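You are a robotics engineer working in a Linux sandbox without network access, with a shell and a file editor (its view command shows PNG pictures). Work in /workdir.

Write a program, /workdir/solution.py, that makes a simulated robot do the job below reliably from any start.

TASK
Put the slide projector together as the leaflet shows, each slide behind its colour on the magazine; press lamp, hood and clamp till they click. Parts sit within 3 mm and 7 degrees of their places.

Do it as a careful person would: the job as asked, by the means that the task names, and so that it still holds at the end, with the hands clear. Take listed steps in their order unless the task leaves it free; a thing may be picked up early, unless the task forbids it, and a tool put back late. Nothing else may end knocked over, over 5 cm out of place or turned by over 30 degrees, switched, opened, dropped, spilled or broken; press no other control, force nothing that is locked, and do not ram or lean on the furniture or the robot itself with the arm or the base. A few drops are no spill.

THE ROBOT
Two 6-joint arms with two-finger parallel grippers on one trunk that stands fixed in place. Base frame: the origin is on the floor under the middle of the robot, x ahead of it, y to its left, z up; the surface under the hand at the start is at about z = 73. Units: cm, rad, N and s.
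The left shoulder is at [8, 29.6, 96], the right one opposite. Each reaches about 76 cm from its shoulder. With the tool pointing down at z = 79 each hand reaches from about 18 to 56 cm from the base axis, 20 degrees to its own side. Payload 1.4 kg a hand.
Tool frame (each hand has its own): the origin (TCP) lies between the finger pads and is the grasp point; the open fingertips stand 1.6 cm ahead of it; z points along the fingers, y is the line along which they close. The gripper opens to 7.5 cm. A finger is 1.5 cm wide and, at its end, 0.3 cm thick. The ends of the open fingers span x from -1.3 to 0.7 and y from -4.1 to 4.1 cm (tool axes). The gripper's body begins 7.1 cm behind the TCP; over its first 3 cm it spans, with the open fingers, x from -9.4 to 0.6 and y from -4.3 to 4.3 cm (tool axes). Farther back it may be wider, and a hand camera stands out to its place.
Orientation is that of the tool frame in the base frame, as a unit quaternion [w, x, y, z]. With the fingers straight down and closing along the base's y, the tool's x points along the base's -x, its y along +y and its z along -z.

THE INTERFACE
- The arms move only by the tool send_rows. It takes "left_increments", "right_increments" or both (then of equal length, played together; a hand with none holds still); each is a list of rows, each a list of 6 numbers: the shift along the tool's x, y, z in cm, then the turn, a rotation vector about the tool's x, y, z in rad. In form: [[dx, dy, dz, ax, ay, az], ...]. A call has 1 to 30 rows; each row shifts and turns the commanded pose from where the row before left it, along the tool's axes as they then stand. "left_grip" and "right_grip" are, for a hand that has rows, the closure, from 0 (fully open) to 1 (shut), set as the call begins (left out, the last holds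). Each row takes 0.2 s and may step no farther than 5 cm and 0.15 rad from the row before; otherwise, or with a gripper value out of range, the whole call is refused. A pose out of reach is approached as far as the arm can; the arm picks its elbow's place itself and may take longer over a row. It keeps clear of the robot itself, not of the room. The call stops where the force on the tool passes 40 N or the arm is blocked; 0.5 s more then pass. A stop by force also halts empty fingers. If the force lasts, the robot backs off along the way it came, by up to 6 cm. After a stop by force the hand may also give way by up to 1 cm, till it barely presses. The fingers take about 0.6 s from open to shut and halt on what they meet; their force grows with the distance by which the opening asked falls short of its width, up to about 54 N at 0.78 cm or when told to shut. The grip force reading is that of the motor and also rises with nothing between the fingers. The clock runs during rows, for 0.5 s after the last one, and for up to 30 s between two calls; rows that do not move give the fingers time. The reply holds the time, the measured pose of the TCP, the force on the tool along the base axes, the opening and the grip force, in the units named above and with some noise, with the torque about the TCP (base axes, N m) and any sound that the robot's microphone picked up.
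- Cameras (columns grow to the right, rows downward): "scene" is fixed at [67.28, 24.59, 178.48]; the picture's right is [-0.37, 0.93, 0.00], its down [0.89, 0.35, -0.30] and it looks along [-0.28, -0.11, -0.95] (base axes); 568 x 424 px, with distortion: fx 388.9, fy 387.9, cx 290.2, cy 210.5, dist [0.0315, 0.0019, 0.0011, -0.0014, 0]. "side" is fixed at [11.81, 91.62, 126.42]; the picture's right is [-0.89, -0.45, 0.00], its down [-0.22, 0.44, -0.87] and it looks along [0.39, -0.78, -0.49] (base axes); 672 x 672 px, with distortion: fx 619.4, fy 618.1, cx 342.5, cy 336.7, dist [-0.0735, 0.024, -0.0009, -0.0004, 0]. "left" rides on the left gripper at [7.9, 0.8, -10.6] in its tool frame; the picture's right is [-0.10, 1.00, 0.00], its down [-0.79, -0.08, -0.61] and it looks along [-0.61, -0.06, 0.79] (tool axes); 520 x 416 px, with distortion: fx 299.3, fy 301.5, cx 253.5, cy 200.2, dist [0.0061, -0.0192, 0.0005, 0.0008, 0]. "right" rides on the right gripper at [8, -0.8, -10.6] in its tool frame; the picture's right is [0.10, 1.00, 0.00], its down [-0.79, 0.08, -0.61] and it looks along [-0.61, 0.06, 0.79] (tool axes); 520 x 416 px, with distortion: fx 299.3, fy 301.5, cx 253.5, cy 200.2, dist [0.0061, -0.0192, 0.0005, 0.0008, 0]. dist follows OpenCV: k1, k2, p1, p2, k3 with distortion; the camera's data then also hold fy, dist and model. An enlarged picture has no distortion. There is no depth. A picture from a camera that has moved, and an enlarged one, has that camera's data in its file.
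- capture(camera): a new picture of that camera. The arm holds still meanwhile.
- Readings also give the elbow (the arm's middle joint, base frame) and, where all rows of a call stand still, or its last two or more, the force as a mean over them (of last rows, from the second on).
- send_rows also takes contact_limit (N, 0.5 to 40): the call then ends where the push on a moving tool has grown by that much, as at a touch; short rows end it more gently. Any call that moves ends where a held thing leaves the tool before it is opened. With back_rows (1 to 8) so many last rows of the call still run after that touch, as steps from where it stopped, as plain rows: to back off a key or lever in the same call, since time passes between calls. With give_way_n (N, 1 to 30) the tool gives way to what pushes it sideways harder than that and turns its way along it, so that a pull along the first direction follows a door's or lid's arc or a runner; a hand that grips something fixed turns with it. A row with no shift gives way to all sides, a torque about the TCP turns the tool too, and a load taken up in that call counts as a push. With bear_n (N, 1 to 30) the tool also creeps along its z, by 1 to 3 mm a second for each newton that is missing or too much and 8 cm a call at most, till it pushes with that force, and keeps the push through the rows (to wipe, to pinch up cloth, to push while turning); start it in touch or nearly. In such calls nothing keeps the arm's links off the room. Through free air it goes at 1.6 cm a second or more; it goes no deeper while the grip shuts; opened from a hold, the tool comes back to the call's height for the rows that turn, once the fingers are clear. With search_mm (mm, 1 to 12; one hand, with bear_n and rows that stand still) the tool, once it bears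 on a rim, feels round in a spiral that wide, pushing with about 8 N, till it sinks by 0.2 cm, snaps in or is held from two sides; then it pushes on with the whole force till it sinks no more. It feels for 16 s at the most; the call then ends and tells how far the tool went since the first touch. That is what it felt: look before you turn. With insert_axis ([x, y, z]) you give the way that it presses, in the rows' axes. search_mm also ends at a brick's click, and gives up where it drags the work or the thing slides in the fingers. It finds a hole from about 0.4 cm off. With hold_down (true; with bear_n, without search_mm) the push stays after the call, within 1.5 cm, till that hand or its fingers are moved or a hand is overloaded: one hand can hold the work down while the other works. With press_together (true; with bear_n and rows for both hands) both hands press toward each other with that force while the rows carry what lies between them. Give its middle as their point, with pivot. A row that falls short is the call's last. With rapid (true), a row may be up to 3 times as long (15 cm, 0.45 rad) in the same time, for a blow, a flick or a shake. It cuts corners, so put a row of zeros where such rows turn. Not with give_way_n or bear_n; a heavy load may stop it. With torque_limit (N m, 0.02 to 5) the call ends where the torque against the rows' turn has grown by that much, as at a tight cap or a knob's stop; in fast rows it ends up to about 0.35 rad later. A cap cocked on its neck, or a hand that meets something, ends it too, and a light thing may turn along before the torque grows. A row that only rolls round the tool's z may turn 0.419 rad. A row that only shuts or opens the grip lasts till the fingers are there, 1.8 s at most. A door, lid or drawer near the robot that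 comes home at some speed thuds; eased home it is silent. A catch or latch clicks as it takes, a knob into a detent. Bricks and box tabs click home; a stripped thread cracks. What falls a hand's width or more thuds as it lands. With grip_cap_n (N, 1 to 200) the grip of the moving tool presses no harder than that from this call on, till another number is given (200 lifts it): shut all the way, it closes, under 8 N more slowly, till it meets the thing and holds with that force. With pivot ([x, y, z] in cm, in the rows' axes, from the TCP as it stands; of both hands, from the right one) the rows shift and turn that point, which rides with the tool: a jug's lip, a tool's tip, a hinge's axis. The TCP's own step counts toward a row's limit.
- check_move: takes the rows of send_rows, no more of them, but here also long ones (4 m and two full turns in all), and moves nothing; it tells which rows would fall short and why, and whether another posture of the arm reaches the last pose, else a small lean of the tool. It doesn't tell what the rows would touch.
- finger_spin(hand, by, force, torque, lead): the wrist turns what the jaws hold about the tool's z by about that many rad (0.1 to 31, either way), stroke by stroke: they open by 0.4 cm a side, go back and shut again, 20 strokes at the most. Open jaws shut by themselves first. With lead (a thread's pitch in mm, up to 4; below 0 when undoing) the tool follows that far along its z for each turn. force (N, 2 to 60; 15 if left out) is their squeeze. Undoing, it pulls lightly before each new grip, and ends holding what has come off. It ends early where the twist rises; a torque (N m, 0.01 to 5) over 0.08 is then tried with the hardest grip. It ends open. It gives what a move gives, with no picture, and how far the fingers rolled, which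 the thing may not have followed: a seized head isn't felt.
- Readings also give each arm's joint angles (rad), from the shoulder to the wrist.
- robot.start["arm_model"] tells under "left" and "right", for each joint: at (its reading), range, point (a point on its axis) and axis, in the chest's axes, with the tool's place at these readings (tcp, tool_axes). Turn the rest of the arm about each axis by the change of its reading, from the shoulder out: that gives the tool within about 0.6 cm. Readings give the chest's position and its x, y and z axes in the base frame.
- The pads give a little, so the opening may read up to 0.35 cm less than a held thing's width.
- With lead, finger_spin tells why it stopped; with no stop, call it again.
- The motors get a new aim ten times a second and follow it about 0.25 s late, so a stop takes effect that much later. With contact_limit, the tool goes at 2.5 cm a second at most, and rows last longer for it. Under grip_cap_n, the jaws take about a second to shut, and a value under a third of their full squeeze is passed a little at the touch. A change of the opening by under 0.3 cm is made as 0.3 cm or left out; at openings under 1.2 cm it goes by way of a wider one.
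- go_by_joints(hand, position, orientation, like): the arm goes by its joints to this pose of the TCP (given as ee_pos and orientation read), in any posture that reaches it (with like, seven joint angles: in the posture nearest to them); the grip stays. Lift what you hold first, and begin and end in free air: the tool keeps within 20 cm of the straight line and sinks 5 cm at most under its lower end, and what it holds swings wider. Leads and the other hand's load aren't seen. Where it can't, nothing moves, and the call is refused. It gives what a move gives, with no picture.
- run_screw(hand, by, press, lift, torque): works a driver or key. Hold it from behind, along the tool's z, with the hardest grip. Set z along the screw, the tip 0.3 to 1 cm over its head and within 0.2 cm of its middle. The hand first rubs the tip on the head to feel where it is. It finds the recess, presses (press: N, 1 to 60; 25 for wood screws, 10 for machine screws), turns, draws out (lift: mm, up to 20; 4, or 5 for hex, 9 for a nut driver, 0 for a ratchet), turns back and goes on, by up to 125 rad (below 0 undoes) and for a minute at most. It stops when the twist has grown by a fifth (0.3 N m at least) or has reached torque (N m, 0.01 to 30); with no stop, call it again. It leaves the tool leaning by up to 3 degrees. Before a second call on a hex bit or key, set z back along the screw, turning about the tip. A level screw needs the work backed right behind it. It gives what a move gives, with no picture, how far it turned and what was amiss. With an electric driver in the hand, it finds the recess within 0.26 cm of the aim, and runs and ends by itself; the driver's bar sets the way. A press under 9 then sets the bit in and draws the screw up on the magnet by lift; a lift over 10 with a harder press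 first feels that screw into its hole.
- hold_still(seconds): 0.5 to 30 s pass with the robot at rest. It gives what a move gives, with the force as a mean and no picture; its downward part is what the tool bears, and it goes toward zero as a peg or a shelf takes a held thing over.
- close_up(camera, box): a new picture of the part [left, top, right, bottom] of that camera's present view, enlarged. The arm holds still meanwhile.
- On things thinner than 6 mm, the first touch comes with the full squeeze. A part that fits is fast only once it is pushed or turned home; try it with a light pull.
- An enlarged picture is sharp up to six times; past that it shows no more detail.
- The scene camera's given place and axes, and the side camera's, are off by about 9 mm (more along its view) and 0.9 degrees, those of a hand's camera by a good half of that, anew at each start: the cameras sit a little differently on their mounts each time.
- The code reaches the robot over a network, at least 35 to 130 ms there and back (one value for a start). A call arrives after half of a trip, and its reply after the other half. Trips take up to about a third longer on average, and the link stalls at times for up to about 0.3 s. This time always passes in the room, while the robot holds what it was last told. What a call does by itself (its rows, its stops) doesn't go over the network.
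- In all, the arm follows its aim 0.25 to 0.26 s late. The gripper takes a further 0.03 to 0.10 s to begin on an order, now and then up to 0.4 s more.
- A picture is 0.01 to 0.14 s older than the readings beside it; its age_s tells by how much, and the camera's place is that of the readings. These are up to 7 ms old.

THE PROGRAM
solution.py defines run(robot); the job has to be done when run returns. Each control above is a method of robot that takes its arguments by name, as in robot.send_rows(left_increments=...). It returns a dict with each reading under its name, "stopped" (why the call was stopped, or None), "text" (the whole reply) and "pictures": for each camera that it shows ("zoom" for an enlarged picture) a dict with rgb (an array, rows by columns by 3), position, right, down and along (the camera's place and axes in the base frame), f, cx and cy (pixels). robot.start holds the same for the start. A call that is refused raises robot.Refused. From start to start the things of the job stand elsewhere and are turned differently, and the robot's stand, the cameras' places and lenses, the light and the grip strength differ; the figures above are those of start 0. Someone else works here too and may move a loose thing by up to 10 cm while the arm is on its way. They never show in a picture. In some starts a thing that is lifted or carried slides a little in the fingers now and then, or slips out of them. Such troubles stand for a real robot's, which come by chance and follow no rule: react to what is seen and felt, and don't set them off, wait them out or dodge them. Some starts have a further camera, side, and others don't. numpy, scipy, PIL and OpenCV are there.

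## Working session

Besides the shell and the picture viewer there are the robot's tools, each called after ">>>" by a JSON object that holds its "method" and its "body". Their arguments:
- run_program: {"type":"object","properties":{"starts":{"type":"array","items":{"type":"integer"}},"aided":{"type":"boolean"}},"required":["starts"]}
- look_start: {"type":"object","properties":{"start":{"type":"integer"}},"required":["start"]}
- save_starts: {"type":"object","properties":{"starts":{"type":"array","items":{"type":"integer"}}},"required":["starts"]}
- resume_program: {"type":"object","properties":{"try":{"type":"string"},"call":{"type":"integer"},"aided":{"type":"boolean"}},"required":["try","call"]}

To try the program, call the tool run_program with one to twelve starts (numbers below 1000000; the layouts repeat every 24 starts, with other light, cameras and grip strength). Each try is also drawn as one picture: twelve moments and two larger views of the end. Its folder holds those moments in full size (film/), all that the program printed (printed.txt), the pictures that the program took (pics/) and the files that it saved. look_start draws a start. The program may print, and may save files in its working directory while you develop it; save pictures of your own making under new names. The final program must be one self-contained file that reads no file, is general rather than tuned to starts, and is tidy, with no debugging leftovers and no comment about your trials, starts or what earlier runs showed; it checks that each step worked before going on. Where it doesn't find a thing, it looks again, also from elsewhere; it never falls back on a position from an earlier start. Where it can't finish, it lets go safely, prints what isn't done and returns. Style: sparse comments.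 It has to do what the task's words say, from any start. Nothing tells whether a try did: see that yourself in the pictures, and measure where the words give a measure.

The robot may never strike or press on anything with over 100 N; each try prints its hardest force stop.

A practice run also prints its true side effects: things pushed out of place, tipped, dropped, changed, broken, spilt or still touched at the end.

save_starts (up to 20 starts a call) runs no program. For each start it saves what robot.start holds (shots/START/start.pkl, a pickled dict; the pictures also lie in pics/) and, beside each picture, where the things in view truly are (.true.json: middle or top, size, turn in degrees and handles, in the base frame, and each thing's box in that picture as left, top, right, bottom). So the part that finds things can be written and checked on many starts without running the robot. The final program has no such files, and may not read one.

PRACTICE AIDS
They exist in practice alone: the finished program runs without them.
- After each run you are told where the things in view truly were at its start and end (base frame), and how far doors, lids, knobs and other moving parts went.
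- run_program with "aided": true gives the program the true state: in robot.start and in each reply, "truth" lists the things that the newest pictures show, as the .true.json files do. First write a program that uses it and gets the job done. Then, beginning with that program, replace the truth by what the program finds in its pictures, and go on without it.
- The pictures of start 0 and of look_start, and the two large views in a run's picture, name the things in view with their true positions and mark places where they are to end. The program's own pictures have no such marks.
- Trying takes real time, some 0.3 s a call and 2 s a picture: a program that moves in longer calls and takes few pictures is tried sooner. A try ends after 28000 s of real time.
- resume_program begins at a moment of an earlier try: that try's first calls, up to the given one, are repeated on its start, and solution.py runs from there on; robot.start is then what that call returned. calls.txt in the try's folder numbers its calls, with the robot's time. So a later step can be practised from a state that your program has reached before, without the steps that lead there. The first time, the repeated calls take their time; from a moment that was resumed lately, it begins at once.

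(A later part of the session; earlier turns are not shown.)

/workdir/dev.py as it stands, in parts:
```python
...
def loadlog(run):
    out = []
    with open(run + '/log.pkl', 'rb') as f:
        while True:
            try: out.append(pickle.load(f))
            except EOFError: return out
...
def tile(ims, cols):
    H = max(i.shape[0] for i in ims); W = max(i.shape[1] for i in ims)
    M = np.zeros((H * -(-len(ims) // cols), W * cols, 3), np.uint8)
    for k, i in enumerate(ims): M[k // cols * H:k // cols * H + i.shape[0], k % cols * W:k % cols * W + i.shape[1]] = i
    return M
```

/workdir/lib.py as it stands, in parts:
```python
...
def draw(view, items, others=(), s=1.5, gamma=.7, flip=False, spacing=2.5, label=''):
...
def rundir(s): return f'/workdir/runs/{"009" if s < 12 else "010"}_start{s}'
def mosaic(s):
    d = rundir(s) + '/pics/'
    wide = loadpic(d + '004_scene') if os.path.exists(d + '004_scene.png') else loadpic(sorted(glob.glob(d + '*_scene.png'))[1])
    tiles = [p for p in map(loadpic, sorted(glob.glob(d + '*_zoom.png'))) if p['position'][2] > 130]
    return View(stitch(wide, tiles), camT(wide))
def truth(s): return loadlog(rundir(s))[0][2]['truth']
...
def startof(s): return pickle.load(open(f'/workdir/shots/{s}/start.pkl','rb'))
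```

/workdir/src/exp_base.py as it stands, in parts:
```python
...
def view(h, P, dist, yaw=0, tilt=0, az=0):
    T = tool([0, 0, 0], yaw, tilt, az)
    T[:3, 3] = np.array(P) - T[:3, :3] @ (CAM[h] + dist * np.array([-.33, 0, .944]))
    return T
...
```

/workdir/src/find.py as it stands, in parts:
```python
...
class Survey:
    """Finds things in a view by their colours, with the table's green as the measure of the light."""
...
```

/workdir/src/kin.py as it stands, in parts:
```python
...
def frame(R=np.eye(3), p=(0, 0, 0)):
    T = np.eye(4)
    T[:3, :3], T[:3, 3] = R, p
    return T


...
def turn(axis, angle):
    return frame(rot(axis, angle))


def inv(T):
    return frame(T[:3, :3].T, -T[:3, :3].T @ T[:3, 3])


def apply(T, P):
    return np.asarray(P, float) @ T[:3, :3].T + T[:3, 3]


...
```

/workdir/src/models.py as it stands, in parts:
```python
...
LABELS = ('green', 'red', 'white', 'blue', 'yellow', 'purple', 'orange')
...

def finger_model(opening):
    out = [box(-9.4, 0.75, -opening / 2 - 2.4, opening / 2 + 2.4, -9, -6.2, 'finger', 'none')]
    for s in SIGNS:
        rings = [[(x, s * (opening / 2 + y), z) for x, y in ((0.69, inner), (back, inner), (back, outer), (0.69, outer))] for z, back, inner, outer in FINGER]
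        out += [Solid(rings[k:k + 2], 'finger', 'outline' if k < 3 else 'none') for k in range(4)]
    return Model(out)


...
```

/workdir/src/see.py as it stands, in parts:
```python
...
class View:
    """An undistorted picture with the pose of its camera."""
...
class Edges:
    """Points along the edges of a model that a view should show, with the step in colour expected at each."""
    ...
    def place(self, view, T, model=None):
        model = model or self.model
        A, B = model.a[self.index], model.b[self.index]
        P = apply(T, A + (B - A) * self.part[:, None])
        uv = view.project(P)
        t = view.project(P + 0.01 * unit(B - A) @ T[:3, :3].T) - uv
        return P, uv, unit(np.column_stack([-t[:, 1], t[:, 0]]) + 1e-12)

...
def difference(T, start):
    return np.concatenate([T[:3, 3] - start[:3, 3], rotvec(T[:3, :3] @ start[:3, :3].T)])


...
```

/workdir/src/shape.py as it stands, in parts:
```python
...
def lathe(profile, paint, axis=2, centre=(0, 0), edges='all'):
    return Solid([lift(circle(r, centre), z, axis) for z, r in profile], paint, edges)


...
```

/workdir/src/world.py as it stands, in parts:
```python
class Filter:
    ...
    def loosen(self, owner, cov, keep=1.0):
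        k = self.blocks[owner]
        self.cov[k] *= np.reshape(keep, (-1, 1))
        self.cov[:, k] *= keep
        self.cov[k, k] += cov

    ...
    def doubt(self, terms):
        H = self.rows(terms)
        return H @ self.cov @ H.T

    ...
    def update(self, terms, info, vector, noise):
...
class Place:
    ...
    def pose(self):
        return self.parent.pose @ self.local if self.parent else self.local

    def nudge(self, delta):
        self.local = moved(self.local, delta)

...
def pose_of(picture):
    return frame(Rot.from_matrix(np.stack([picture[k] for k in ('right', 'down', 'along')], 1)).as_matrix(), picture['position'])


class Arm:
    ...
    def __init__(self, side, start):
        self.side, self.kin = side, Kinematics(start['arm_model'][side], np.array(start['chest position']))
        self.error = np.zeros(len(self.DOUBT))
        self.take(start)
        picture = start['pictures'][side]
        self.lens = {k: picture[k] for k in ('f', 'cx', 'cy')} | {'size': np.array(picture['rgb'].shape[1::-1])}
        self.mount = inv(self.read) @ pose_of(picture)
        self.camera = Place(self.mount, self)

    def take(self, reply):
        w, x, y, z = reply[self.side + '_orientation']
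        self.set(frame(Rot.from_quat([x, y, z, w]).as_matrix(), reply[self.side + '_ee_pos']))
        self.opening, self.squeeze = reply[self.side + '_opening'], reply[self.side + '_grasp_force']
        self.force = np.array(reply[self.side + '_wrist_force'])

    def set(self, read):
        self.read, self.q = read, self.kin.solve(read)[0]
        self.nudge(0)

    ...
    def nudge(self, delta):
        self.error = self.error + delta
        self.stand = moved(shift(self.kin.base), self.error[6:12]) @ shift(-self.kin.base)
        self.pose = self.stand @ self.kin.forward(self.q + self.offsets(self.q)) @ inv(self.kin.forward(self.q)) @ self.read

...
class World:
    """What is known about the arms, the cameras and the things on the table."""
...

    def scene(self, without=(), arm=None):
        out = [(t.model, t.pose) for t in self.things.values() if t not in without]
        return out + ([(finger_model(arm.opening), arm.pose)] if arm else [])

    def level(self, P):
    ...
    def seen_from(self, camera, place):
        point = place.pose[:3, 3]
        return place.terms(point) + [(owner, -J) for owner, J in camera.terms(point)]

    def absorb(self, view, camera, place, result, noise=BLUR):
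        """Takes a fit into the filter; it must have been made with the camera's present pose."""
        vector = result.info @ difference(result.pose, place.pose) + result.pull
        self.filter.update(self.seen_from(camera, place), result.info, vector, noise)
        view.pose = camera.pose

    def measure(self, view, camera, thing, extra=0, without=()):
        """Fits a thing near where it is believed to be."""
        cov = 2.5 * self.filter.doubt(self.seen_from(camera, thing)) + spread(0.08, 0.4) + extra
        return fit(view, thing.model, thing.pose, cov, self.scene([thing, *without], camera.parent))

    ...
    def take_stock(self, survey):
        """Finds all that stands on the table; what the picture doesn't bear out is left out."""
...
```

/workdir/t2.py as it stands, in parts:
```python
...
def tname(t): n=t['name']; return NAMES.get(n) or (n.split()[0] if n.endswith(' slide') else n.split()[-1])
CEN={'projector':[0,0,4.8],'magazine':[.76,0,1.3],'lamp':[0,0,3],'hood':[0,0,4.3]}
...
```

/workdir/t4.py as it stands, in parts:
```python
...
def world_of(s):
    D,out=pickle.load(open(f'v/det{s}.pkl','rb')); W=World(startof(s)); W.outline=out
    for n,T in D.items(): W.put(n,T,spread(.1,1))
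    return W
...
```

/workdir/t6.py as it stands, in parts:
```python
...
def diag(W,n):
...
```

```bash
cd /workdir && cat dev.py && ls runs/009_start0/pics | head -60 | tr '\n' ' ' && python - <<'E'
from dev import *
L=loadlog('runs/009_start0')
for n,a,r in L[-8:]:
    print(n,{k:v for k,v in a.items() if 'incr' not in k},{c:{k:(np.round(v,2) if k!='model' else v) for k,v in p.items()} for c,p in r['pictures'].items()})
print(L[-1][2]['text']); print(L[-1][2].keys())
import PIL.Image as I,glob
print([I.open(f).size for f in sorted(glob.glob('runs/009_start0/pics/*.png'))])
E
```

```text
import sys, json, pickle, glob, os
sys.path.insert(0, '/workdir/src')
import numpy as np, cv2
np.set_printoptions(precision=3, suppress=True, linewidth=170)
from kin import *
def loadpic(path):
    path = path.replace('.png', '')
    d = {k: np.array(v) if isinstance(v, list) else v for k, v in json.load(open(path + '.json')).items()}
    d['rgb'] = cv2.imread(path + '.png')[:, :, ::-1].copy()
    return d
def loadlog(run):
    out = []
    with open(run + '/log.pkl', 'rb') as f:
        while True:
            try: out.append(pickle.load(f))
            except EOFError: return out
def camT(p): return frame(Rot.from_matrix(np.stack([p['right'], p['down'], p['along']], 1)).as_matrix(), p['position'])
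def pproj(p, P, T=None):
    Q = apply(inv(camT(p) if T is None else T), P)
    return Q[..., :2] / Q[..., 2:] * p['f'] + [p['cx'], p['cy']]
def rect(p, F, u0, u1, v0, v1, s=50, T=None, gamma=.7, grid=1):
    U, V = np.meshgrid(np.arange(u0, u1, 1 / s), np.arange(v1, v0, -1 / s))
    px = pproj(p, apply(F, np.stack([U, V, 0 * U], -1)), T).astype(np.float32)
    im = cv2.remap(p['rgb'], px[..., 0], px[..., 1], cv2.INTER_CUBIC)[:, :, ::-1]
    im = (255 * (im / 255.) ** gamma).astype(np.uint8).copy()
    for u in np.arange(np.ceil(u0), u1, grid):
        for v in np.arange(np.ceil(v0), v1, grid):
            cv2.drawMarker(im, (int(round((u - u0) * s)), int(round((v1 - v) * s))), (0, 255, 255) if u and v else (0, 0, 255), cv2.MARKER_CROSS, 5)
        cv2.putText(im, '%d' % u, (int((u - u0) * s) - 5, 12), 0, .4, (255, 0, 255))
    for v in np.arange(np.ceil(v0), v1, grid): cv2.putText(im, '%d' % v, (2, int((v1 - v) * s) + 4), 0, .4, (255, 0, 255))
    return im
def tile(ims, cols):
    H = max(i.shape[0] for i in ims); W = max(i.shape[1] for i in ims)
    M = np.zeros((H * -(-len(ims) // cols), W * cols, 3), np.uint8)
    for k, i in enumerate(ims): M[k // cols * H:k // cols * H + i.shape[0], k % cols * W:k % cols * W + i.shape[1]] = i
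    return M
000_left.json 000_left.png 000_right.json 000_right.png 000_scene.json 000_scene.png 000_side.json 000_side.png 004_scene.json 004_scene.png 005_zoom.json 005_zoom.png 006_zoom.json 006_zoom.png 007_zoom.json 007_zoom.png 008_zoom.json 008_zoom.png 009_zoom.json 009_zoom.png 010_zoom.json 010_zoom.png 011_zoom.json 011_zoom.png 012_zoom.json 012_zoom.png 016_zoom.json 016_zoom.png 019_zoom.json 019_zoom.png 023_zoom.json 023_zoom.png 027_zoom.json 027_zoom.png 033_zoom.json 033_zoom.png 036_zoom.json 036_zoom.png send_rows {} {}
send_rows {} {}
send_rows {} {}
close_up {'camera': 'right', 'box': [110, 10, 410, 250]} {'zoom': {'position': array([39.36, -9.17, 99.14]), 'right': array([0.67, 0.72, 0.18]), 'down': array([ 0.39, -0.55,  0.74]), 'along': array([ 0.63, -0.42, -0.65]), 'f': np.float64(516.1), 'cx': np.float64(249.0), 'cy': np.float64(329.7), 'age_s': np.float64(0.11)}}
send_rows {} {}
send_rows {} {}
close_up {'camera': 'right', 'box': [110, 10, 410, 250]} {'zoom': {'position': array([ 38.26, -22.74, 101.6 ]), 'right': array([-0.71,  0.71, -0.01]), 'down': array([0.56, 0.56, 0.61]), 'along': array([ 0.44,  0.43, -0.79]), 'f': np.float64(516.1), 'cx': np.float64(249.0), 'cy': np.float64(329.7), 'age_s': np.float64(0.1)}}
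send_rows {} {}
clock: 46.0
left_ee_pos: [13.24, 56.45, 101.93]
left_orientation: [-0.003, -0.602, 0.799, 0.002]
left_wrist_force: [-0.5, 0.7, 0.4]
left_moment: [-0.01, 0.03, -0.02]
left_opening: 7.49
left_grasp_force: 0.1
left_joint angles: [-1.299, 0.188, 0.0, 1.463, 1.491, 1.578, -0.007]
left_elbow: [7.9, 36.7, 121.92]
right_ee_pos: [13.41, -56.17, 101.82]
right_orientation: [-0.002, 0.605, 0.796, -0.002]
right_wrist_force: [0.4, -0.7, 0.9]
right_moment: [0.0, -0.01, -0.02]
right_opening: 7.49
right_grasp_force: 0.1
right_joint angles: [-1.293, 0.178, 0.0, 1.478, 1.485, 1.576, 0.005]
right_elbow: [7.79, -36.41, 122.0]
right joints allow a turn about the tool's z of: [2.094, -2.094]
chest position: [0.01, -0.01, 96.01]
chest axes: [[1.0, 0.0, 0.0], [0.0, 1.0, 0.0], [0.0, 0.0, 1.0]]
dict_keys(['stopped', 'text', 'clock', 'left_ee_pos', 'left_orientation', 'left_wrist_force', 'left_moment', 'left_opening', 'left_grasp_force', 'left_joint angles', 'left_elbow', 'right_ee_pos', 'right_orientation', 'right_wrist_force', 'right_moment', 'right_opening', 'right_grasp_force', 'right_joint angles', 'right_elbow', "right joints allow a turn about the tool's z of", 'chest position', 'chest axes', 'truth', 'pictures'])
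[(520, 416), (520, 416), (568, 424), (672, 672), (568, 424), (568, 421), (568, 421), (568, 421), (568, 421), (568, 421), (568, 421), (520, 417), (520, 417), (520, 417), (520, 417), (520, 417), (520, 417), (520, 417), (520, 417)]
```

```bash
cd /workdir && export OMP_NUM_THREADS=1 OPENBLAS_NUM_THREADS=1 && python - <<'E'
s=open('src/models.py').read()
s=s.replace("""def finger_model(opening):
    out = [box(-9.4, 0.75, -opening / 2 - 2.4, opening / 2 + 2.4, -9, -6.2, 'finger', 'none')]
""","""@lru_cache(64)
def finger_model(opening):
    out = [box(-9.4, 0.75, -max(opening / 2 + 2.4, 4.3), max(opening / 2 + 2.4, 4.3), -10, -6.2, 'finger', 'none'),
           lathe([(-30, 4.2), (-10, 3.6)], 'finger', 2, (-4.4, 0), 'none'), box(-1, 10.2, -2, 2, -14, -11, 'finger', 'none')]
""")
open('src/models.py','w').write(s)
s=open('src/world.py').read()
s=s.replace("""    def scene(self, without=(), arm=None):
        out = [(t.model, t.pose) for t in self.things.values() if t not in without]
        return out + ([(finger_model(arm.opening), arm.pose)] if arm else [])
""","""    def scene(self, without=(), hands=False):
        out = [(t.model, t.pose) for t in self.things.values() if t not in without]
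        return out + [(finger_model(round(arm.opening, 2)), arm.pose) for arm in self.arms if hands]

    def follow(self, arm, read):
        \"\"\"Takes a new reading; the play in the joints is drawn anew as they turn.\"\"\"
        before = arm.q
        arm.set(read)
        keep = np.ones(len(arm.DOUBT))
        keep[18:] = np.exp(-(np.abs(arm.q - before) + 0.3 * np.abs(arm.q - before).max()) / 0.3)
        self.filter.loosen(arm, np.diag(arm.DOUBT * (1 - keep ** 2)), keep)
        arm.nudge(arm.error * (keep - 1))
""")
s=s.replace("self.scene([thing, *without], camera.parent))","self.scene([thing, *without], hands=True))")
s=s.replace("""        self.take(start)
        picture""","""        self.set(self.take(start))
        picture""")
s=s.replace("""        self.set(frame(Rot.from_quat([x, y, z, w]).as_matrix(), reply[self.side + '_ee_pos']))
""","")
s=s.replace("""        self.force = np.array(reply[self.side + '_wrist_force'])
""","""        self.force = np.array(reply[self.side + '_wrist_force'])
        return frame(Rot.from_quat([x, y, z, w]).as_matrix(), reply[self.side + '_ee_pos'])
""")
open('src/world.py','w').write(s)
E
cat > t7.py <<'E'
from t2 import *
def boot(s):
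    W=World(startof(s)); L=loadlog(rundir(s))
    W.take_stock(Survey(mosaic(s)))
    return W,L
for s in map(int,sys.argv[1:]):
    W,L=boot(s); ims=[]
    for p in map(loadpic,sorted(glob.glob(rundir(s)+'/pics/*_zoom.png'))):
        if p['position'][2]>130: continue
        call=[a for n,a,r in L if n=='close_up' and np.allclose(r['pictures']['zoom']['position'],p['position'],atol=.02)][0]
        arm=W.arms[call['camera']=='right']; W.follow(arm,pose_of(p)@inv(arm.mount)); v=View(p,arm.camera.pose)
        if call['box'][0]==130:
            r=fit(v,finger_model(7.49),arm.pose,2*W.filter.doubt(W.seen_from(arm.camera,arm))); W.absorb(v,arm.camera,arm,r); continue
        line=f'{s} {arm.side[0]} '; t0=time.time()
        for t in sorted(W.things.values(),key=lambda t:-t.model.radius):
            if t.name=='leaflet' or t.name in LABELS[1:]: continue
            r=W.measure(v,arm.camera,t)
            if r.count<20: continue
            d=difference(r.pose,t.pose)
            ok=r.support>.42 and r.cost<30
            line+=f" {t.name[:4]}{'' if ok else '!'}:{r.support:.2f}/{r.count}/c{r.cost:.0f}/{np.linalg.norm(d[:3]):.1f}"
            if ok: W.absorb(v,arm.camera,t,r)
        print(line,f'{time.time()-t0:.1f}s')
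        ims.append(draw(v,W.scene(),[(finger_model(7.49),arm.pose)],s=1,flip=True))
    cv2.imwrite(f'v/hv{s}.png',tile(ims,3))
    tr=truth(s); E={}
    for n,f in W.things.items():
        if n in('leaflet','clamp') or 'tray' in n or n in LABELS[1:]: continue
        c=apply(f.pose,CEN.get(n,[0,0,0])); E[n]=min((c-x['centre'] for x in tr if tname(x)==f.kind),key=np.linalg.norm)
    print('   err',' '.join(f'{n[:4]}{np.round(e,1)}' for n,e in E.items()))
E
python t7.py 0 1 2 > v/o1.txt 2>&1 & python t7.py 4 18 19 > v/o2.txt 2>&1; wait; cat v/o1.txt v/o2.txt
```

```text
0 l  slid!:0.41/99/c1/2.1 proj:0.52/900/c1/1.3 lens:0.66/112/c1/0.5 0.4s
0 l  slid:0.55/208/c1/0.3 proj:0.54/900/c1/0.1 maga:0.62/246/c1/0.1 lens:0.63/115/c0/0.0 0.2s
0 l  opti:0.70/244/c1/0.5 hood:0.80/680/c0/0.0 cond:0.69/147/c0/0.1 cond:0.68/103/c0/0.0 0.2s
0 l  opti:0.73/373/c1/0.2 proj:0.60/101/c0/0.1 hood:0.80/406/c1/0.1 cond:0.65/154/c2/0.1 cond:0.67/137/c0/0.1 filt:0.62/156/c1/0.1 lamp:0.61/24/c0/0.0 0.2s
0 r  slid:0.72/271/c0/0.8 maga:0.67/745/c1/0.2 lens:0.76/244/c1/0.1 clam:0.58/92/c2/0.4 0.3s
0 r  slid:0.68/390/c2/0.4 proj:0.69/58/c0/0.1 maga:0.63/900/c1/0.1 lens:0.64/165/c0/0.0 gree:0.52/172/c0/0.0 clam:0.55/114/c2/0.2 0.2s
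   err proj[-0.1 -0.4 -0. ] mirr[ 0.1 -0.3  0. ] filt[-0.1 -0.3 -0. ] gree[-0.2 -0.4 -0. ] hood[ 0.1 -0.5  0.1] maga[-0.2 -0.4  0. ] lens[-0.1 -0.4 -0. ] lamp[ 0.  -0.4 -0. ] cond[ 0.1 -0.4 -0.1] cond[ 0.1 -0.4 -0.1]
1 l  slid:0.53/103/c2/2.9 proj:0.54/900/c19/2.0 lens:0.57/95/c1/0.3 0.3s
1 l  slid:0.53/244/c1/0.4 proj:0.55/900/c5/0.3 maga:0.59/80/c3/0.4 lens:0.64/51/c1/0.1 0.2s
1 l  opti:0.79/178/c3/0.4 hood:0.85/532/c1/0.1 cond:0.68/171/c1/0.2 cond!:0.33/88/c2/0.4 0.2s
1 l  opti:0.73/376/c1/0.1 proj:0.61/66/c0/0.0 hood:0.86/316/c2/0.1 cond:0.67/116/c2/0.1 cond!:0.37/119/c10/0.4 mirr:0.82/35/c0/0.0 filt:0.66/137/c1/0.1 lamp:0.68/73/c0/0.1 0.2s
1 r  slid:0.64/422/c1/1.9 maga:0.60/900/c7/0.3 lens!:0.37/33/c4/0.3 gree:0.50/36/c0/0.1 clam:0.44/155/c2/0.6 0.3s
1 r  slid:0.65/499/c1/0.3 proj:0.78/38/c1/0.1 maga:0.59/900/c4/0.2 lens!:0.25/25/c0/0.0 gree:0.53/152/c0/0.0 0.2s
   err proj[-0.9 -0.4 -0. ] mirr[-1.1 -0.4  0. ] filt[-1.1 -0.4  0. ] gree[-0.9 -0.9  0. ] hood[-1.  -0.5  0.1] maga[-0.8 -0.8 -0.1] lens[-0.9 -0.6 -0.4] lamp[-1.2 -0.4  0.1] cond[-1.1 -0.4 -0.1] cond[-1.6 -0.6  1.5]
2 l  slid!:0.18/149/c3/6.4 proj:0.47/900/c3/4.6 0.3s
2 l  slid:0.62/115/c1/0.8 proj:0.56/900/c13/0.6 0.2s
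2 l  opti:0.83/143/c4/1.4 hood:0.69/227/c10/0.7 cond:0.77/29/c3/0.6 cond:0.72/152/c2/0.3 0.2s
2 l  opti:0.74/399/c7/0.8 proj:0.63/41/c0/0.0 hood:0.59/70/c4/0.2 cond:0.71/77/c3/0.4 cond:0.77/75/c1/0.1 mirr:0.67/91/c1/0.1 filt:0.66/98/c1/0.2 0.2s
2 r  opti:0.42/45/c0/1.5 proj:0.55/900/c2/0.5 hood:0.84/212/c0/0.1 0.3s
2 r  opti:0.58/145/c0/0.3 proj:0.59/900/c0/0.0 hood:0.80/214/c1/0.1 cond:0.82/43/c1/0.1 cond:0.78/53/c1/0.1 filt:0.69/32/c1/0.1 lamp:0.59/41/c0/0.1 0.2s
2 r  slid:0.76/296/c1/0.6 maga:0.68/900/c1/0.3 lens:0.78/203/c1/0.3 clam!:0.38/114/c6/0.2 0.2s
2 r  slid:0.71/378/c1/0.1 proj:0.68/62/c1/0.1 maga:0.67/900/c0/0.0 lens:0.73/129/c1/0.0 gree:0.45/166/c0/0.1 clam!:0.35/81/c1/0.1 0.2s
   err proj[-0.4  0.4 -0.1] mirr[-0.9  0.2  0. ] filt[-0.8  0.2  0. ] gree[-0.1  0.2  0. ] hood[-1.   0.5  0.2] maga[-0.1  0.4  0.1] lens[-0.1  0.5 -0. ] lamp[-0.7  0.2  0. ] cond[-0.8  0.2 -0. ] cond[-0.9  0.4  0. ]
4 l  slid:0.47/121/c2/4.1 proj!:0.18/900/c1/0.3 0.3s
4 l  slid:0.50/270/c4/0.9 proj!:0.29/900/c7/0.8 maga:0.44/72/c3/0.4 lens:0.71/26/c9/0.8 0.2s
4 l  opti:0.62/124/c4/1.4 hood:0.81/498/c18/1.0 cond:0.66/153/c14/1.5 cond:0.64/100/c7/1.1 mirr:0.60/37/c2/0.1 0.2s
4 l  opti:0.66/424/c14/1.1 proj:0.66/52/c11/0.5 hood:0.84/204/c19/0.8 cond:0.55/114/c8/0.5 cond:0.68/123/c4/0.2 mirr:0.74/36/c5/0.2 filt:0.72/117/c4/0.2 lamp:0.54/75/c1/0.4 0.2s
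4 r  slid:0.70/341/c3/0.8 maga:0.63/900/c4/0.3 lens:0.70/166/c2/0.2 clam!:0.30/105/c9/1.2 0.3s
4 r  slid:0.63/502/c1/0.4 proj:0.72/63/c0/0.1 maga:0.63/900/c3/0.2 lens:0.64/76/c2/0.2 gree:0.52/167/c0/0.0 clam!:0.35/87/c24/2.0 0.2s
   err proj[-1.2  0.1  0. ] mirr[-2.2  0.1 -0.1] filt[-1.9  0.1 -0.1] gree[-0.5 -0.3  0. ] hood[-1.9  0.6 -0.4] maga[-0.5  0.  -0.1] lens[-0.5  0.5 -0.3] lamp[-1.7  0.  -0.3] cond[-2.1  0.2 -0.4] cond[-2.2  0.3 -0.4]
18 l  slid:0.46/157/c3/4.2 proj!:0.07/900/c1/1.5 lens!:0.17/21/c3/1.6 0.2s
18 l  slid!:0.22/311/c4/1.6 proj!:0.10/900/c3/1.5 maga!:0.24/338/c8/0.5 clam!:0.05/20/c1/1.1 0.3s
18 l  opti:0.44/285/c9/0.7 hood!:0.12/346/c5/1.3 cond!:0.08/142/c1/0.2 cond!:0.03/152/c2/0.3 mirr!:0.17/209/c4/0.4 0.3s
18 l  opti!:0.21/505/c2/0.7 proj:0.51/89/c13/0.8 hood!:0.30/96/c5/0.8 cond!:0.14/97/c7/1.2 mirr!:0.08/169/c1/0.2 filt!:0.14/113/c2/0.2 lamp!:0.21/75/c7/0.9 0.3s
18 r  slid:0.66/360/c1/1.8 maga:0.69/900/c1/0.1 lens:0.65/103/c0/0.1 clam:0.42/149/c1/0.3 0.3s
18 r  slid:0.70/527/c1/0.5 proj:0.73/63/c1/0.1 maga:0.67/900/c0/0.1 lens:0.68/20/c0/0.0 gree:0.55/151/c0/0.0 clam:0.43/117/c3/0.3 0.2s
   err proj[ 1.4 -0.4 -0. ] mirr[ 1.7 -0.3  0. ] filt[ 1.5 -0.4  0. ] gree[ 1.1 -0.3 -0. ] hood[ 1.8 -0.5 -0.4] maga[ 1.1 -0.4  0. ] lens[ 1.2 -0.6 -0. ] lamp[ 1.6 -0.4 -0.1] cond[ 1.5 -0.5 -0. ] cond[ 1.2 -0.7  1.5]
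19 l  slid:0.58/118/c1/0.9 proj:0.53/900/c5/0.6 lens:0.64/67/c1/0.3 clam:0.66/31/c0/0.1 0.3s
19 l  slid:0.51/235/c2/0.7 proj:0.56/900/c7/0.3 maga:0.67/191/c1/0.1 lens:0.58/116/c7/0.6 0.2s
19 l  opti:0.80/205/c1/0.4 hood:0.68/341/c1/0.3 cond:0.66/130/c2/0.7 cond:0.54/53/c3/0.8 0.2s
19 l  opti:0.73/303/c1/0.3 proj:0.58/92/c0/0.0 hood:0.78/119/c1/0.1 cond:0.47/23/c7/0.6 filt:0.64/115/c0/0.1 lamp:0.64/73/c1/0.3 0.2s
19 r  opti!:0.02/51/c1/10.0 proj!:0.40/900/c2/1.7 hood!:0.12/30/c0/4.9 lamp!:0.36/71/c1/2.2 0.4s
19 r  opti:0.61/171/c6/5.1 proj:0.57/900/c13/3.2 lamp:0.64/25/c0/0.1 0.3s
19 r  slid:0.73/251/c3/0.9 maga:0.65/860/c1/0.1 lens:0.72/242/c2/0.2 clam:0.55/119/c2/0.1 0.2s
19 r  slid:0.68/402/c1/0.2 proj:0.73/56/c1/0.1 maga:0.62/900/c1/0.1 lens:0.54/165/c0/0.0 gree:0.44/167/c0/0.1 clam:0.52/31/c0/0.1 0.2s
   err proj[-0.5 -0.5  0. ] mirr[-0.2 -0.5 -0. ] filt[-0.3 -0.5 -0. ] gree[-0.6 -0.7 -0. ] hood[-0.3 -0.7  0.1] maga[-0.6 -0.7 -0. ] lens[-0.5 -0.8 -0.2] lamp[-0.4 -0.6  0.1] cond[-0.1 -0.5 -0.2] cond[-0.5 -1.  -0. ]
```

```bash
cd /workdir && export OMP_NUM_THREADS=1 OPENBLAS_NUM_THREADS=1 && python - <<'E'
s=open('src/world.py').read()
s=s.replace('''        vector = result.info @ difference(result.pose, place.pose) + result.pull
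        self.filter.update(self.seen_from(camera, place), result.info, vector, noise)
        view.pose = camera.pose
''','''        seen, cov = inv(camera.pose) @ result.pose, self.filter.cov
        for _ in range(1 + 2 * (np.abs(difference(result.pose, place.pose)).max() > 0.5)):
            self.filter.cov = cov.copy()
            vector = result.info @ difference(camera.pose @ seen, place.pose) + result.pull
            self.filter.update(self.seen_from(camera, place), result.info, vector, noise)
        view.pose = camera.pose
''')
open('src/world.py','w').write(s)
s=open('t7.py').read()
s=s.replace("for t in sorted(W.things.values(),key=lambda t:-t.model.radius):","for t in sorted(W.things.values(),key=lambda t:-len(Edges(v,t.model,t.pose,W.scene([t],True),8).index)*t.model.radius**.5):")
s=s.replace("if r.count<20: continue","if r.count<40: continue")
s=s.replace("ok=r.support>.42","ok=r.support>.4+8/r.count")
open('t7.py','w').write(s)
E
python t7.py 2 5 6 > v/o1.txt 2>&1 & python t7.py 4 18 19 > v/o2.txt 2>&1; wait; cat v/o1.txt v/o2.txt
```

```text
2 l  proj!:0.32/900/c1/4.6 slid!:0.17/148/c3/6.3 lens!:0.23/51/c1/6.7 0.4s
2 l  proj:0.54/900/c3/4.0 slid:0.62/115/c11/0.7 0.3s
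2 l  opti:0.82/137/c3/1.1 hood:0.70/232/c1/0.4 cond:0.72/153/c0/0.1 0.2s
2 l  opti:0.73/411/c4/0.5 mirr:0.65/97/c1/0.1 filt:0.66/95/c0/0.1 cond:0.72/77/c1/0.2 hood:0.59/69/c1/0.1 cond:0.76/75/c1/0.1 0.3s
2 r  proj:0.55/900/c2/1.3 opti:0.64/158/c0/0.1 hood:0.84/222/c0/0.0 0.3s
2 r  proj:0.59/900/c0/0.2 hood:0.81/213/c0/0.1 opti:0.56/147/c0/0.1 cond:0.78/53/c0/0.1 cond:0.84/41/c0/0.1 lamp:0.60/41/c0/0.1 0.3s
2 r  maga:0.68/900/c1/0.6 slid:0.73/312/c0/0.1 lens:0.78/201/c1/0.3 clam!:0.38/113/c6/0.2 0.3s
2 r  maga:0.67/900/c0/0.0 slid:0.71/379/c0/0.1 gree:0.45/166/c0/0.1 lens:0.73/129/c1/0.1 proj:0.69/61/c1/0.1 clam!:0.35/80/c1/0.1 0.2s
   err proj[-0.5  0.4 -0.1] mirr[-1.1  0.2  0. ] filt[-0.9  0.2  0. ] gree[-0.2  0.1  0. ] hood[-1.   0.6  0.2] maga[-0.1  0.3  0.1] lens[-0.2  0.4 -0. ] lamp[-0.8  0.1  0. ] cond[-0.9  0.2  0. ] cond[-1.   0.3  0. ]
5 l  proj!:0.34/900/c1/2.5 slid:0.48/294/c2/1.4 maga:0.59/120/c3/0.3 lens:0.61/78/c2/0.3 0.5s
5 l  hood:0.71/378/c4/1.5 opti:0.63/269/c3/0.6 cond:0.66/142/c3/0.7 mirr:0.59/66/c1/0.1 0.3s
5 r  maga:0.64/900/c2/0.6 slid:0.74/272/c6/0.4 lens:0.72/215/c3/0.2 clam:0.51/125/c2/0.3 0.3s
   err proj[-0.3  0.3 -0. ] mirr[-0.9  0.2  0. ] filt[-0.7  0.1  0. ] gree[0.1 0.1 0. ] hood[-0.7  0.8 -0.2] maga[ 0.2  0.3 -0.2] lens[ 0.2  0.5 -0.3] lamp[-0.7  0.3  0. ] cond[-0.7  0.6 -0.7] cond[-1.  -0.   0.2]
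6 l  proj:0.51/900/c1/2.6 slid!:0.47/106/c5/0.5 0.3s
6 l  proj:0.56/900/c1/0.3 slid:0.50/241/c7/0.5 maga:0.61/61/c1/0.3 0.2s
6 l  hood:0.72/506/c3/0.9 opti:0.72/213/c1/0.2 cond:0.63/138/c1/0.3 cond!:0.42/134/c5/0.3 lamp:0.70/41/c0/0.2 0.3s
6 l  opti:0.69/394/c2/0.5 hood:0.75/217/c2/0.2 filt:0.62/136/c1/0.1 cond!:0.42/137/c4/0.9 cond:0.72/126/c1/0.2 mirr:0.74/46/c0/0.0 lamp:0.69/60/c0/0.0 0.3s
6 r  maga:0.62/900/c2/1.7 slid:0.73/312/c4/0.2 lens:0.71/209/c1/0.2 clam:0.53/125/c2/0.4 0.4s
6 r  maga:0.59/900/c1/0.3 slid:0.66/432/c1/0.2 gree:0.47/155/c0/0.0 lens:0.66/113/c0/0.0 0.3s
   err proj[-0.9 -0.2 -0. ] mirr[-1.1 -0.4  0. ] filt[-1.1 -0.3 -0. ] gree[-0.8 -0.7  0. ] hood[-1.1 -0.3  0.1] maga[-0.8 -0.6 -0.1] lens[-0.8 -0.6 -0.2] lamp[-1.1 -0.2 -0. ] cond[-1.1 -0.2 -0.1] cond[-1.2 -0.3  0.1]
4 l  proj:0.52/900/c1/1.8 slid:0.49/115/c9/0.5 0.3s
4 l  proj:0.59/900/c2/0.3 slid:0.53/249/c5/0.2 maga:0.64/82/c3/0.6 0.2s
4 l  hood:0.80/492/c1/0.6 opti:0.73/169/c2/0.1 cond:0.67/156/c0/0.3 cond:0.64/112/c0/0.3 0.2s
4 l  opti:0.73/373/c2/0.3 hood:0.76/245/c4/0.3 filt:0.65/140/c1/0.1 cond:0.71/151/c1/0.1 cond:0.55/130/c2/0.1 proj:0.67/53/c7/0.3 lamp:0.55/77/c1/0.3 0.3s
4 r  maga:0.63/900/c1/0.8 slid:0.71/337/c10/0.3 clam!:0.30/113/c7/1.1 lens:0.70/164/c1/0.3 0.3s
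4 r  maga:0.63/900/c3/0.5 slid:0.68/478/c7/0.3 proj:0.71/75/c0/0.1 gree:0.52/167/c0/0.0 clam!:0.16/117/c1/0.5 lens:0.65/80/c0/0.1 0.3s
   err proj[-0.6  0.1 -0. ] mirr[-1.1  0.  -0. ] filt[-0.9  0.1 -0.1] gree[-0.4 -0.2  0.1] hood[-0.8  0.2 -0.1] maga[-0.4 -0.1 -0.1] lens[-0.4  0.1 -0.1] lamp[-0.8 -0.  -0.2] cond[-0.9  0.1 -0.1] cond[-0.9  0.1 -0.1]
18 l  proj:0.50/900/c1/1.5 slid!:0.40/228/c1/0.1 0.3s
18 l  proj:0.49/900/c0/0.1 slid:0.61/270/c1/0.1 maga:0.51/205/c0/0.1 lens:0.56/63/c0/0.2 0.3s
18 l  hood:0.80/475/c1/0.7 opti:0.76/143/c1/0.1 cond:0.68/160/c1/0.4 cond!:0.25/132/c7/1.2 mirr:0.56/72/c0/0.0 0.3s
18 l  opti:0.71/412/c1/0.2 hood:0.82/202/c1/0.1 filt:0.64/137/c1/0.1 cond:0.69/114/c1/0.1 cond!:0.28/87/c0/0.2 mirr:0.76/59/c0/0.0 lamp:0.64/41/c0/0.1 0.2s
18 r  maga:0.69/900/c0/1.0 slid:0.77/335/c1/0.1 clam!:0.45/143/c2/0.4 lens:0.65/106/c1/0.1 0.4s
18 r  maga:0.66/900/c1/0.3 slid:0.72/499/c0/0.0 gree:0.55/151/c0/0.0 proj:0.72/63/c1/0.1 clam!:0.42/115/c1/0.1 0.3s
   err proj[ 0.6 -0.1  0. ] mirr[ 0.5 -0.   0. ] filt[ 0.6 -0.1 -0. ] gree[ 0.6 -0.1 -0. ] hood[ 0.5 -0.   0. ] maga[ 0.7 -0.1  0. ] lens[ 0.6 -0.1 -0. ] lamp[ 0.6 -0.  -0.1] cond[ 0.6 -0.1 -0.2] cond[-0.  -0.3  1.5]
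19 l  proj:0.52/900/c1/1.0 slid:0.57/125/c6/0.4 lens:0.64/66/c1/0.3 0.3s
19 l  proj:0.56/900/c1/0.2 slid:0.55/234/c7/0.3 maga:0.66/186/c1/0.2 lens:0.59/116/c7/0.6 0.3s
19 l  hood:0.69/334/c2/0.7 opti:0.81/200/c1/0.2 cond:0.66/130/c2/0.7 cond!:0.51/56/c3/0.8 0.2s
19 l  opti:0.73/308/c1/0.3 proj:0.57/86/c0/0.0 hood:0.77/119/c1/0.1 filt:0.64/113/c0/0.1 lamp:0.63/74/c1/0.2 0.2s
19 r  proj:0.49/900/c2/1.7 opti:0.57/68/c0/0.1 0.3s
19 r  proj:0.58/900/c1/0.1 opti:0.55/173/c0/0.1 0.2s
19 r  maga:0.65/851/c0/0.2 slid:0.75/277/c3/0.2 lens:0.75/208/c4/0.3 clam:0.57/115/c2/0.3 0.3s
19 r  maga:0.63/900/c1/0.2 slid:0.68/405/c1/0.1 lens:0.54/165/c0/0.0 gree:0.45/167/c0/0.0 proj:0.73/56/c1/0.1 0.3s
   err proj[-0.2 -0.5 -0. ] mirr[-0.  -0.5  0. ] filt[-0.1 -0.5  0. ] gree[-0.3 -0.7 -0. ] hood[-0.1 -0.7  0.1] maga[-0.3 -0.7 -0. ] lens[-0.3 -0.8 -0.2] lamp[-0.2 -0.6  0.1] cond[ 0.  -0.5 -0.1] cond[-0.4 -1.2 -0.2]
```

```bash
cd /workdir && export OMP_NUM_THREADS=1 OPENBLAS_NUM_THREADS=1 && cat > t8.py <<'E'
from t4 import *
for s in range(24):
    W=world_of(s); L=inv(W['slide tray'].pose)@W['lens'].pose; M=inv(W['slide tray'].pose)@W['magazine'].pose
    print(s,(L[:3,3]-[*LENS_REST,0]).round(2),L[:3,0].round(2),'| mag',M[:3,3].round(1),M[:3,0].round(2), '| proj',W['projector'].pose[:2,3].round(0))
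E
python t8.py; grep -h -i -o ".*sound.*" runs/*/calls.txt | head; ls runs/008_start2; head -5 runs/008_start2/calls.txt | cut -c1-200
```

```text
0 [ 0.64 -0.14  2.86] [ 1.  0. -0.] | mag [-0.6 -0.5  0.9] [1.   0.   0.01] | proj [51. 15.]
1 [-9.76 -0.71  2.13] [ 0.38 -0.93  0.01] | mag [-0.7 -0.5  1. ] [ 1.   -0.    0.01] | proj [49. 12.]
2 [ 0.64 -0.08  2.98] [ 1. -0. -0.] | mag [-0.5 -0.5  1.2] [ 1.   -0.    0.01] | proj [47. -2.]
3 [-7.95  0.29  2.11] [-0.01 -1.    0.01] | mag [-0.5 -0.5  1. ] [ 1.    0.   -0.01] | proj [50. 11.]
4 [-4.    4.35  2.75] [-0.45 -0.89  0.1 ] | mag [-0.6 -0.5  1. ] [ 1. -0.  0.] | proj [54.  7.]
5 [0.62 0.04 3.08] [ 1. -0.  0.] | mag [-0.5 -0.5  1. ] [ 1. -0.  0.] | proj [59.  7.]
6 [0.59 0.14 2.93] [ 1.  0. -0.] | mag [-1.2  1.3  0.9] [ 0.97 -0.24  0.02] | proj [55.  8.]
7 [0.61 0.14 2.91] [1. 0. 0.] | mag [-1.7  0.3  1. ] [-1.    0.04 -0.02] | proj [56.  4.]
8 [-4.69  8.71  2.07] [1.   0.01 0.  ] | mag [-0.7 -0.5  1. ] [ 1.   -0.    0.01] | proj [47. -4.]
9 [0.58 0.15 2.93] [1. 0. 0.] | mag [-0.7 -0.5  1. ] [ 1.   -0.    0.02] | proj [49. 17.]
10 [-4.84  1.99  2.99] [ 0.24 -0.97 -0.  ] | mag [-0.5 -0.5  1. ] [ 1.   -0.    0.01] | proj [51. 13.]
11 [ 0.65 -0.08  2.94] [1. 0. 0.] | mag [-0.5 -0.7  1. ] [ 1.   -0.    0.01] | proj [51.  5.]
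12 [-12.53   3.71   2.04] [-0.2   0.98  0.03] | mag [-0.5 -0.5  0.9] [1.   0.   0.02] | proj [46.  7.]
13 [-13.4    0.41   2.09] [0.13 0.99 0.01] | mag [-0.7 -0.4  1.2] [ 1.    0.01 -0.07] | proj [55.  1.]
14 [-5.29  1.99  2.99] [ 0.3  -0.95 -0.03] | mag [-0.6 -0.6  1. ] [ 1. -0.  0.] | proj [54.  1.]
15 [-6.73 -0.65  2.05] [0.6  0.79 0.14] | mag [-0.5 -0.6  1. ] [ 1.   -0.   -0.02] | proj [45.  6.]
16 [ 0.61 -0.09  3.09] [ 1.    0.   -0.01] | mag [-0.5 -0.5  1. ] [1.   0.   0.02] | proj [50. -0.]
17 [0.62 0.09 2.95] [ 1.  0. -0.] | mag [-0.5 -0.5  0.9] [1.   0.   0.01] | proj [53.  8.]
18 [-4.7   3.76  2.86] [-0.86 -0.51  0.02] | mag [-0.5 -0.4  0.8] [ 1.   -0.    0.01] | proj [54. 16.]
19 [0.62 0.15 2.88] [1. 0. 0.] | mag [-0.6 -0.5  1. ] [ 1.   -0.    0.01] | proj [48.  4.]
20 [ 0.6  -0.08  3.03] [ 1.   -0.   -0.01] | mag [-0.5 -0.7  1.1] [ 1.    0.   -0.01] | proj [55. -0.]
21 [0.64 0.14 2.85] [1. 0. 0.] | mag [-0.7 -0.5  1. ] [ 1.   -0.    0.02] | proj [51.  1.]
22 [-16.01   8.75   2.17] [-0.34 -0.94  0.04] | mag [-0.5 -0.5  1. ] [ 1.    0.   -0.01] | proj [63.  2.]
23 [ 0.61 -0.04  3.13] [ 1. -0. -0.] | mag [-0.3 -0.6  0.9] [ 1.   -0.    0.07] | proj [55. 11.]
calls.txt
film
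film.png
log.pkl
pics
printed.txt
solution.py
1 4.0 s send_rows
2 6.8 s send_rows
3 6.9 s capture
4 7.0 s close_up
5 7.2 s close_up
```

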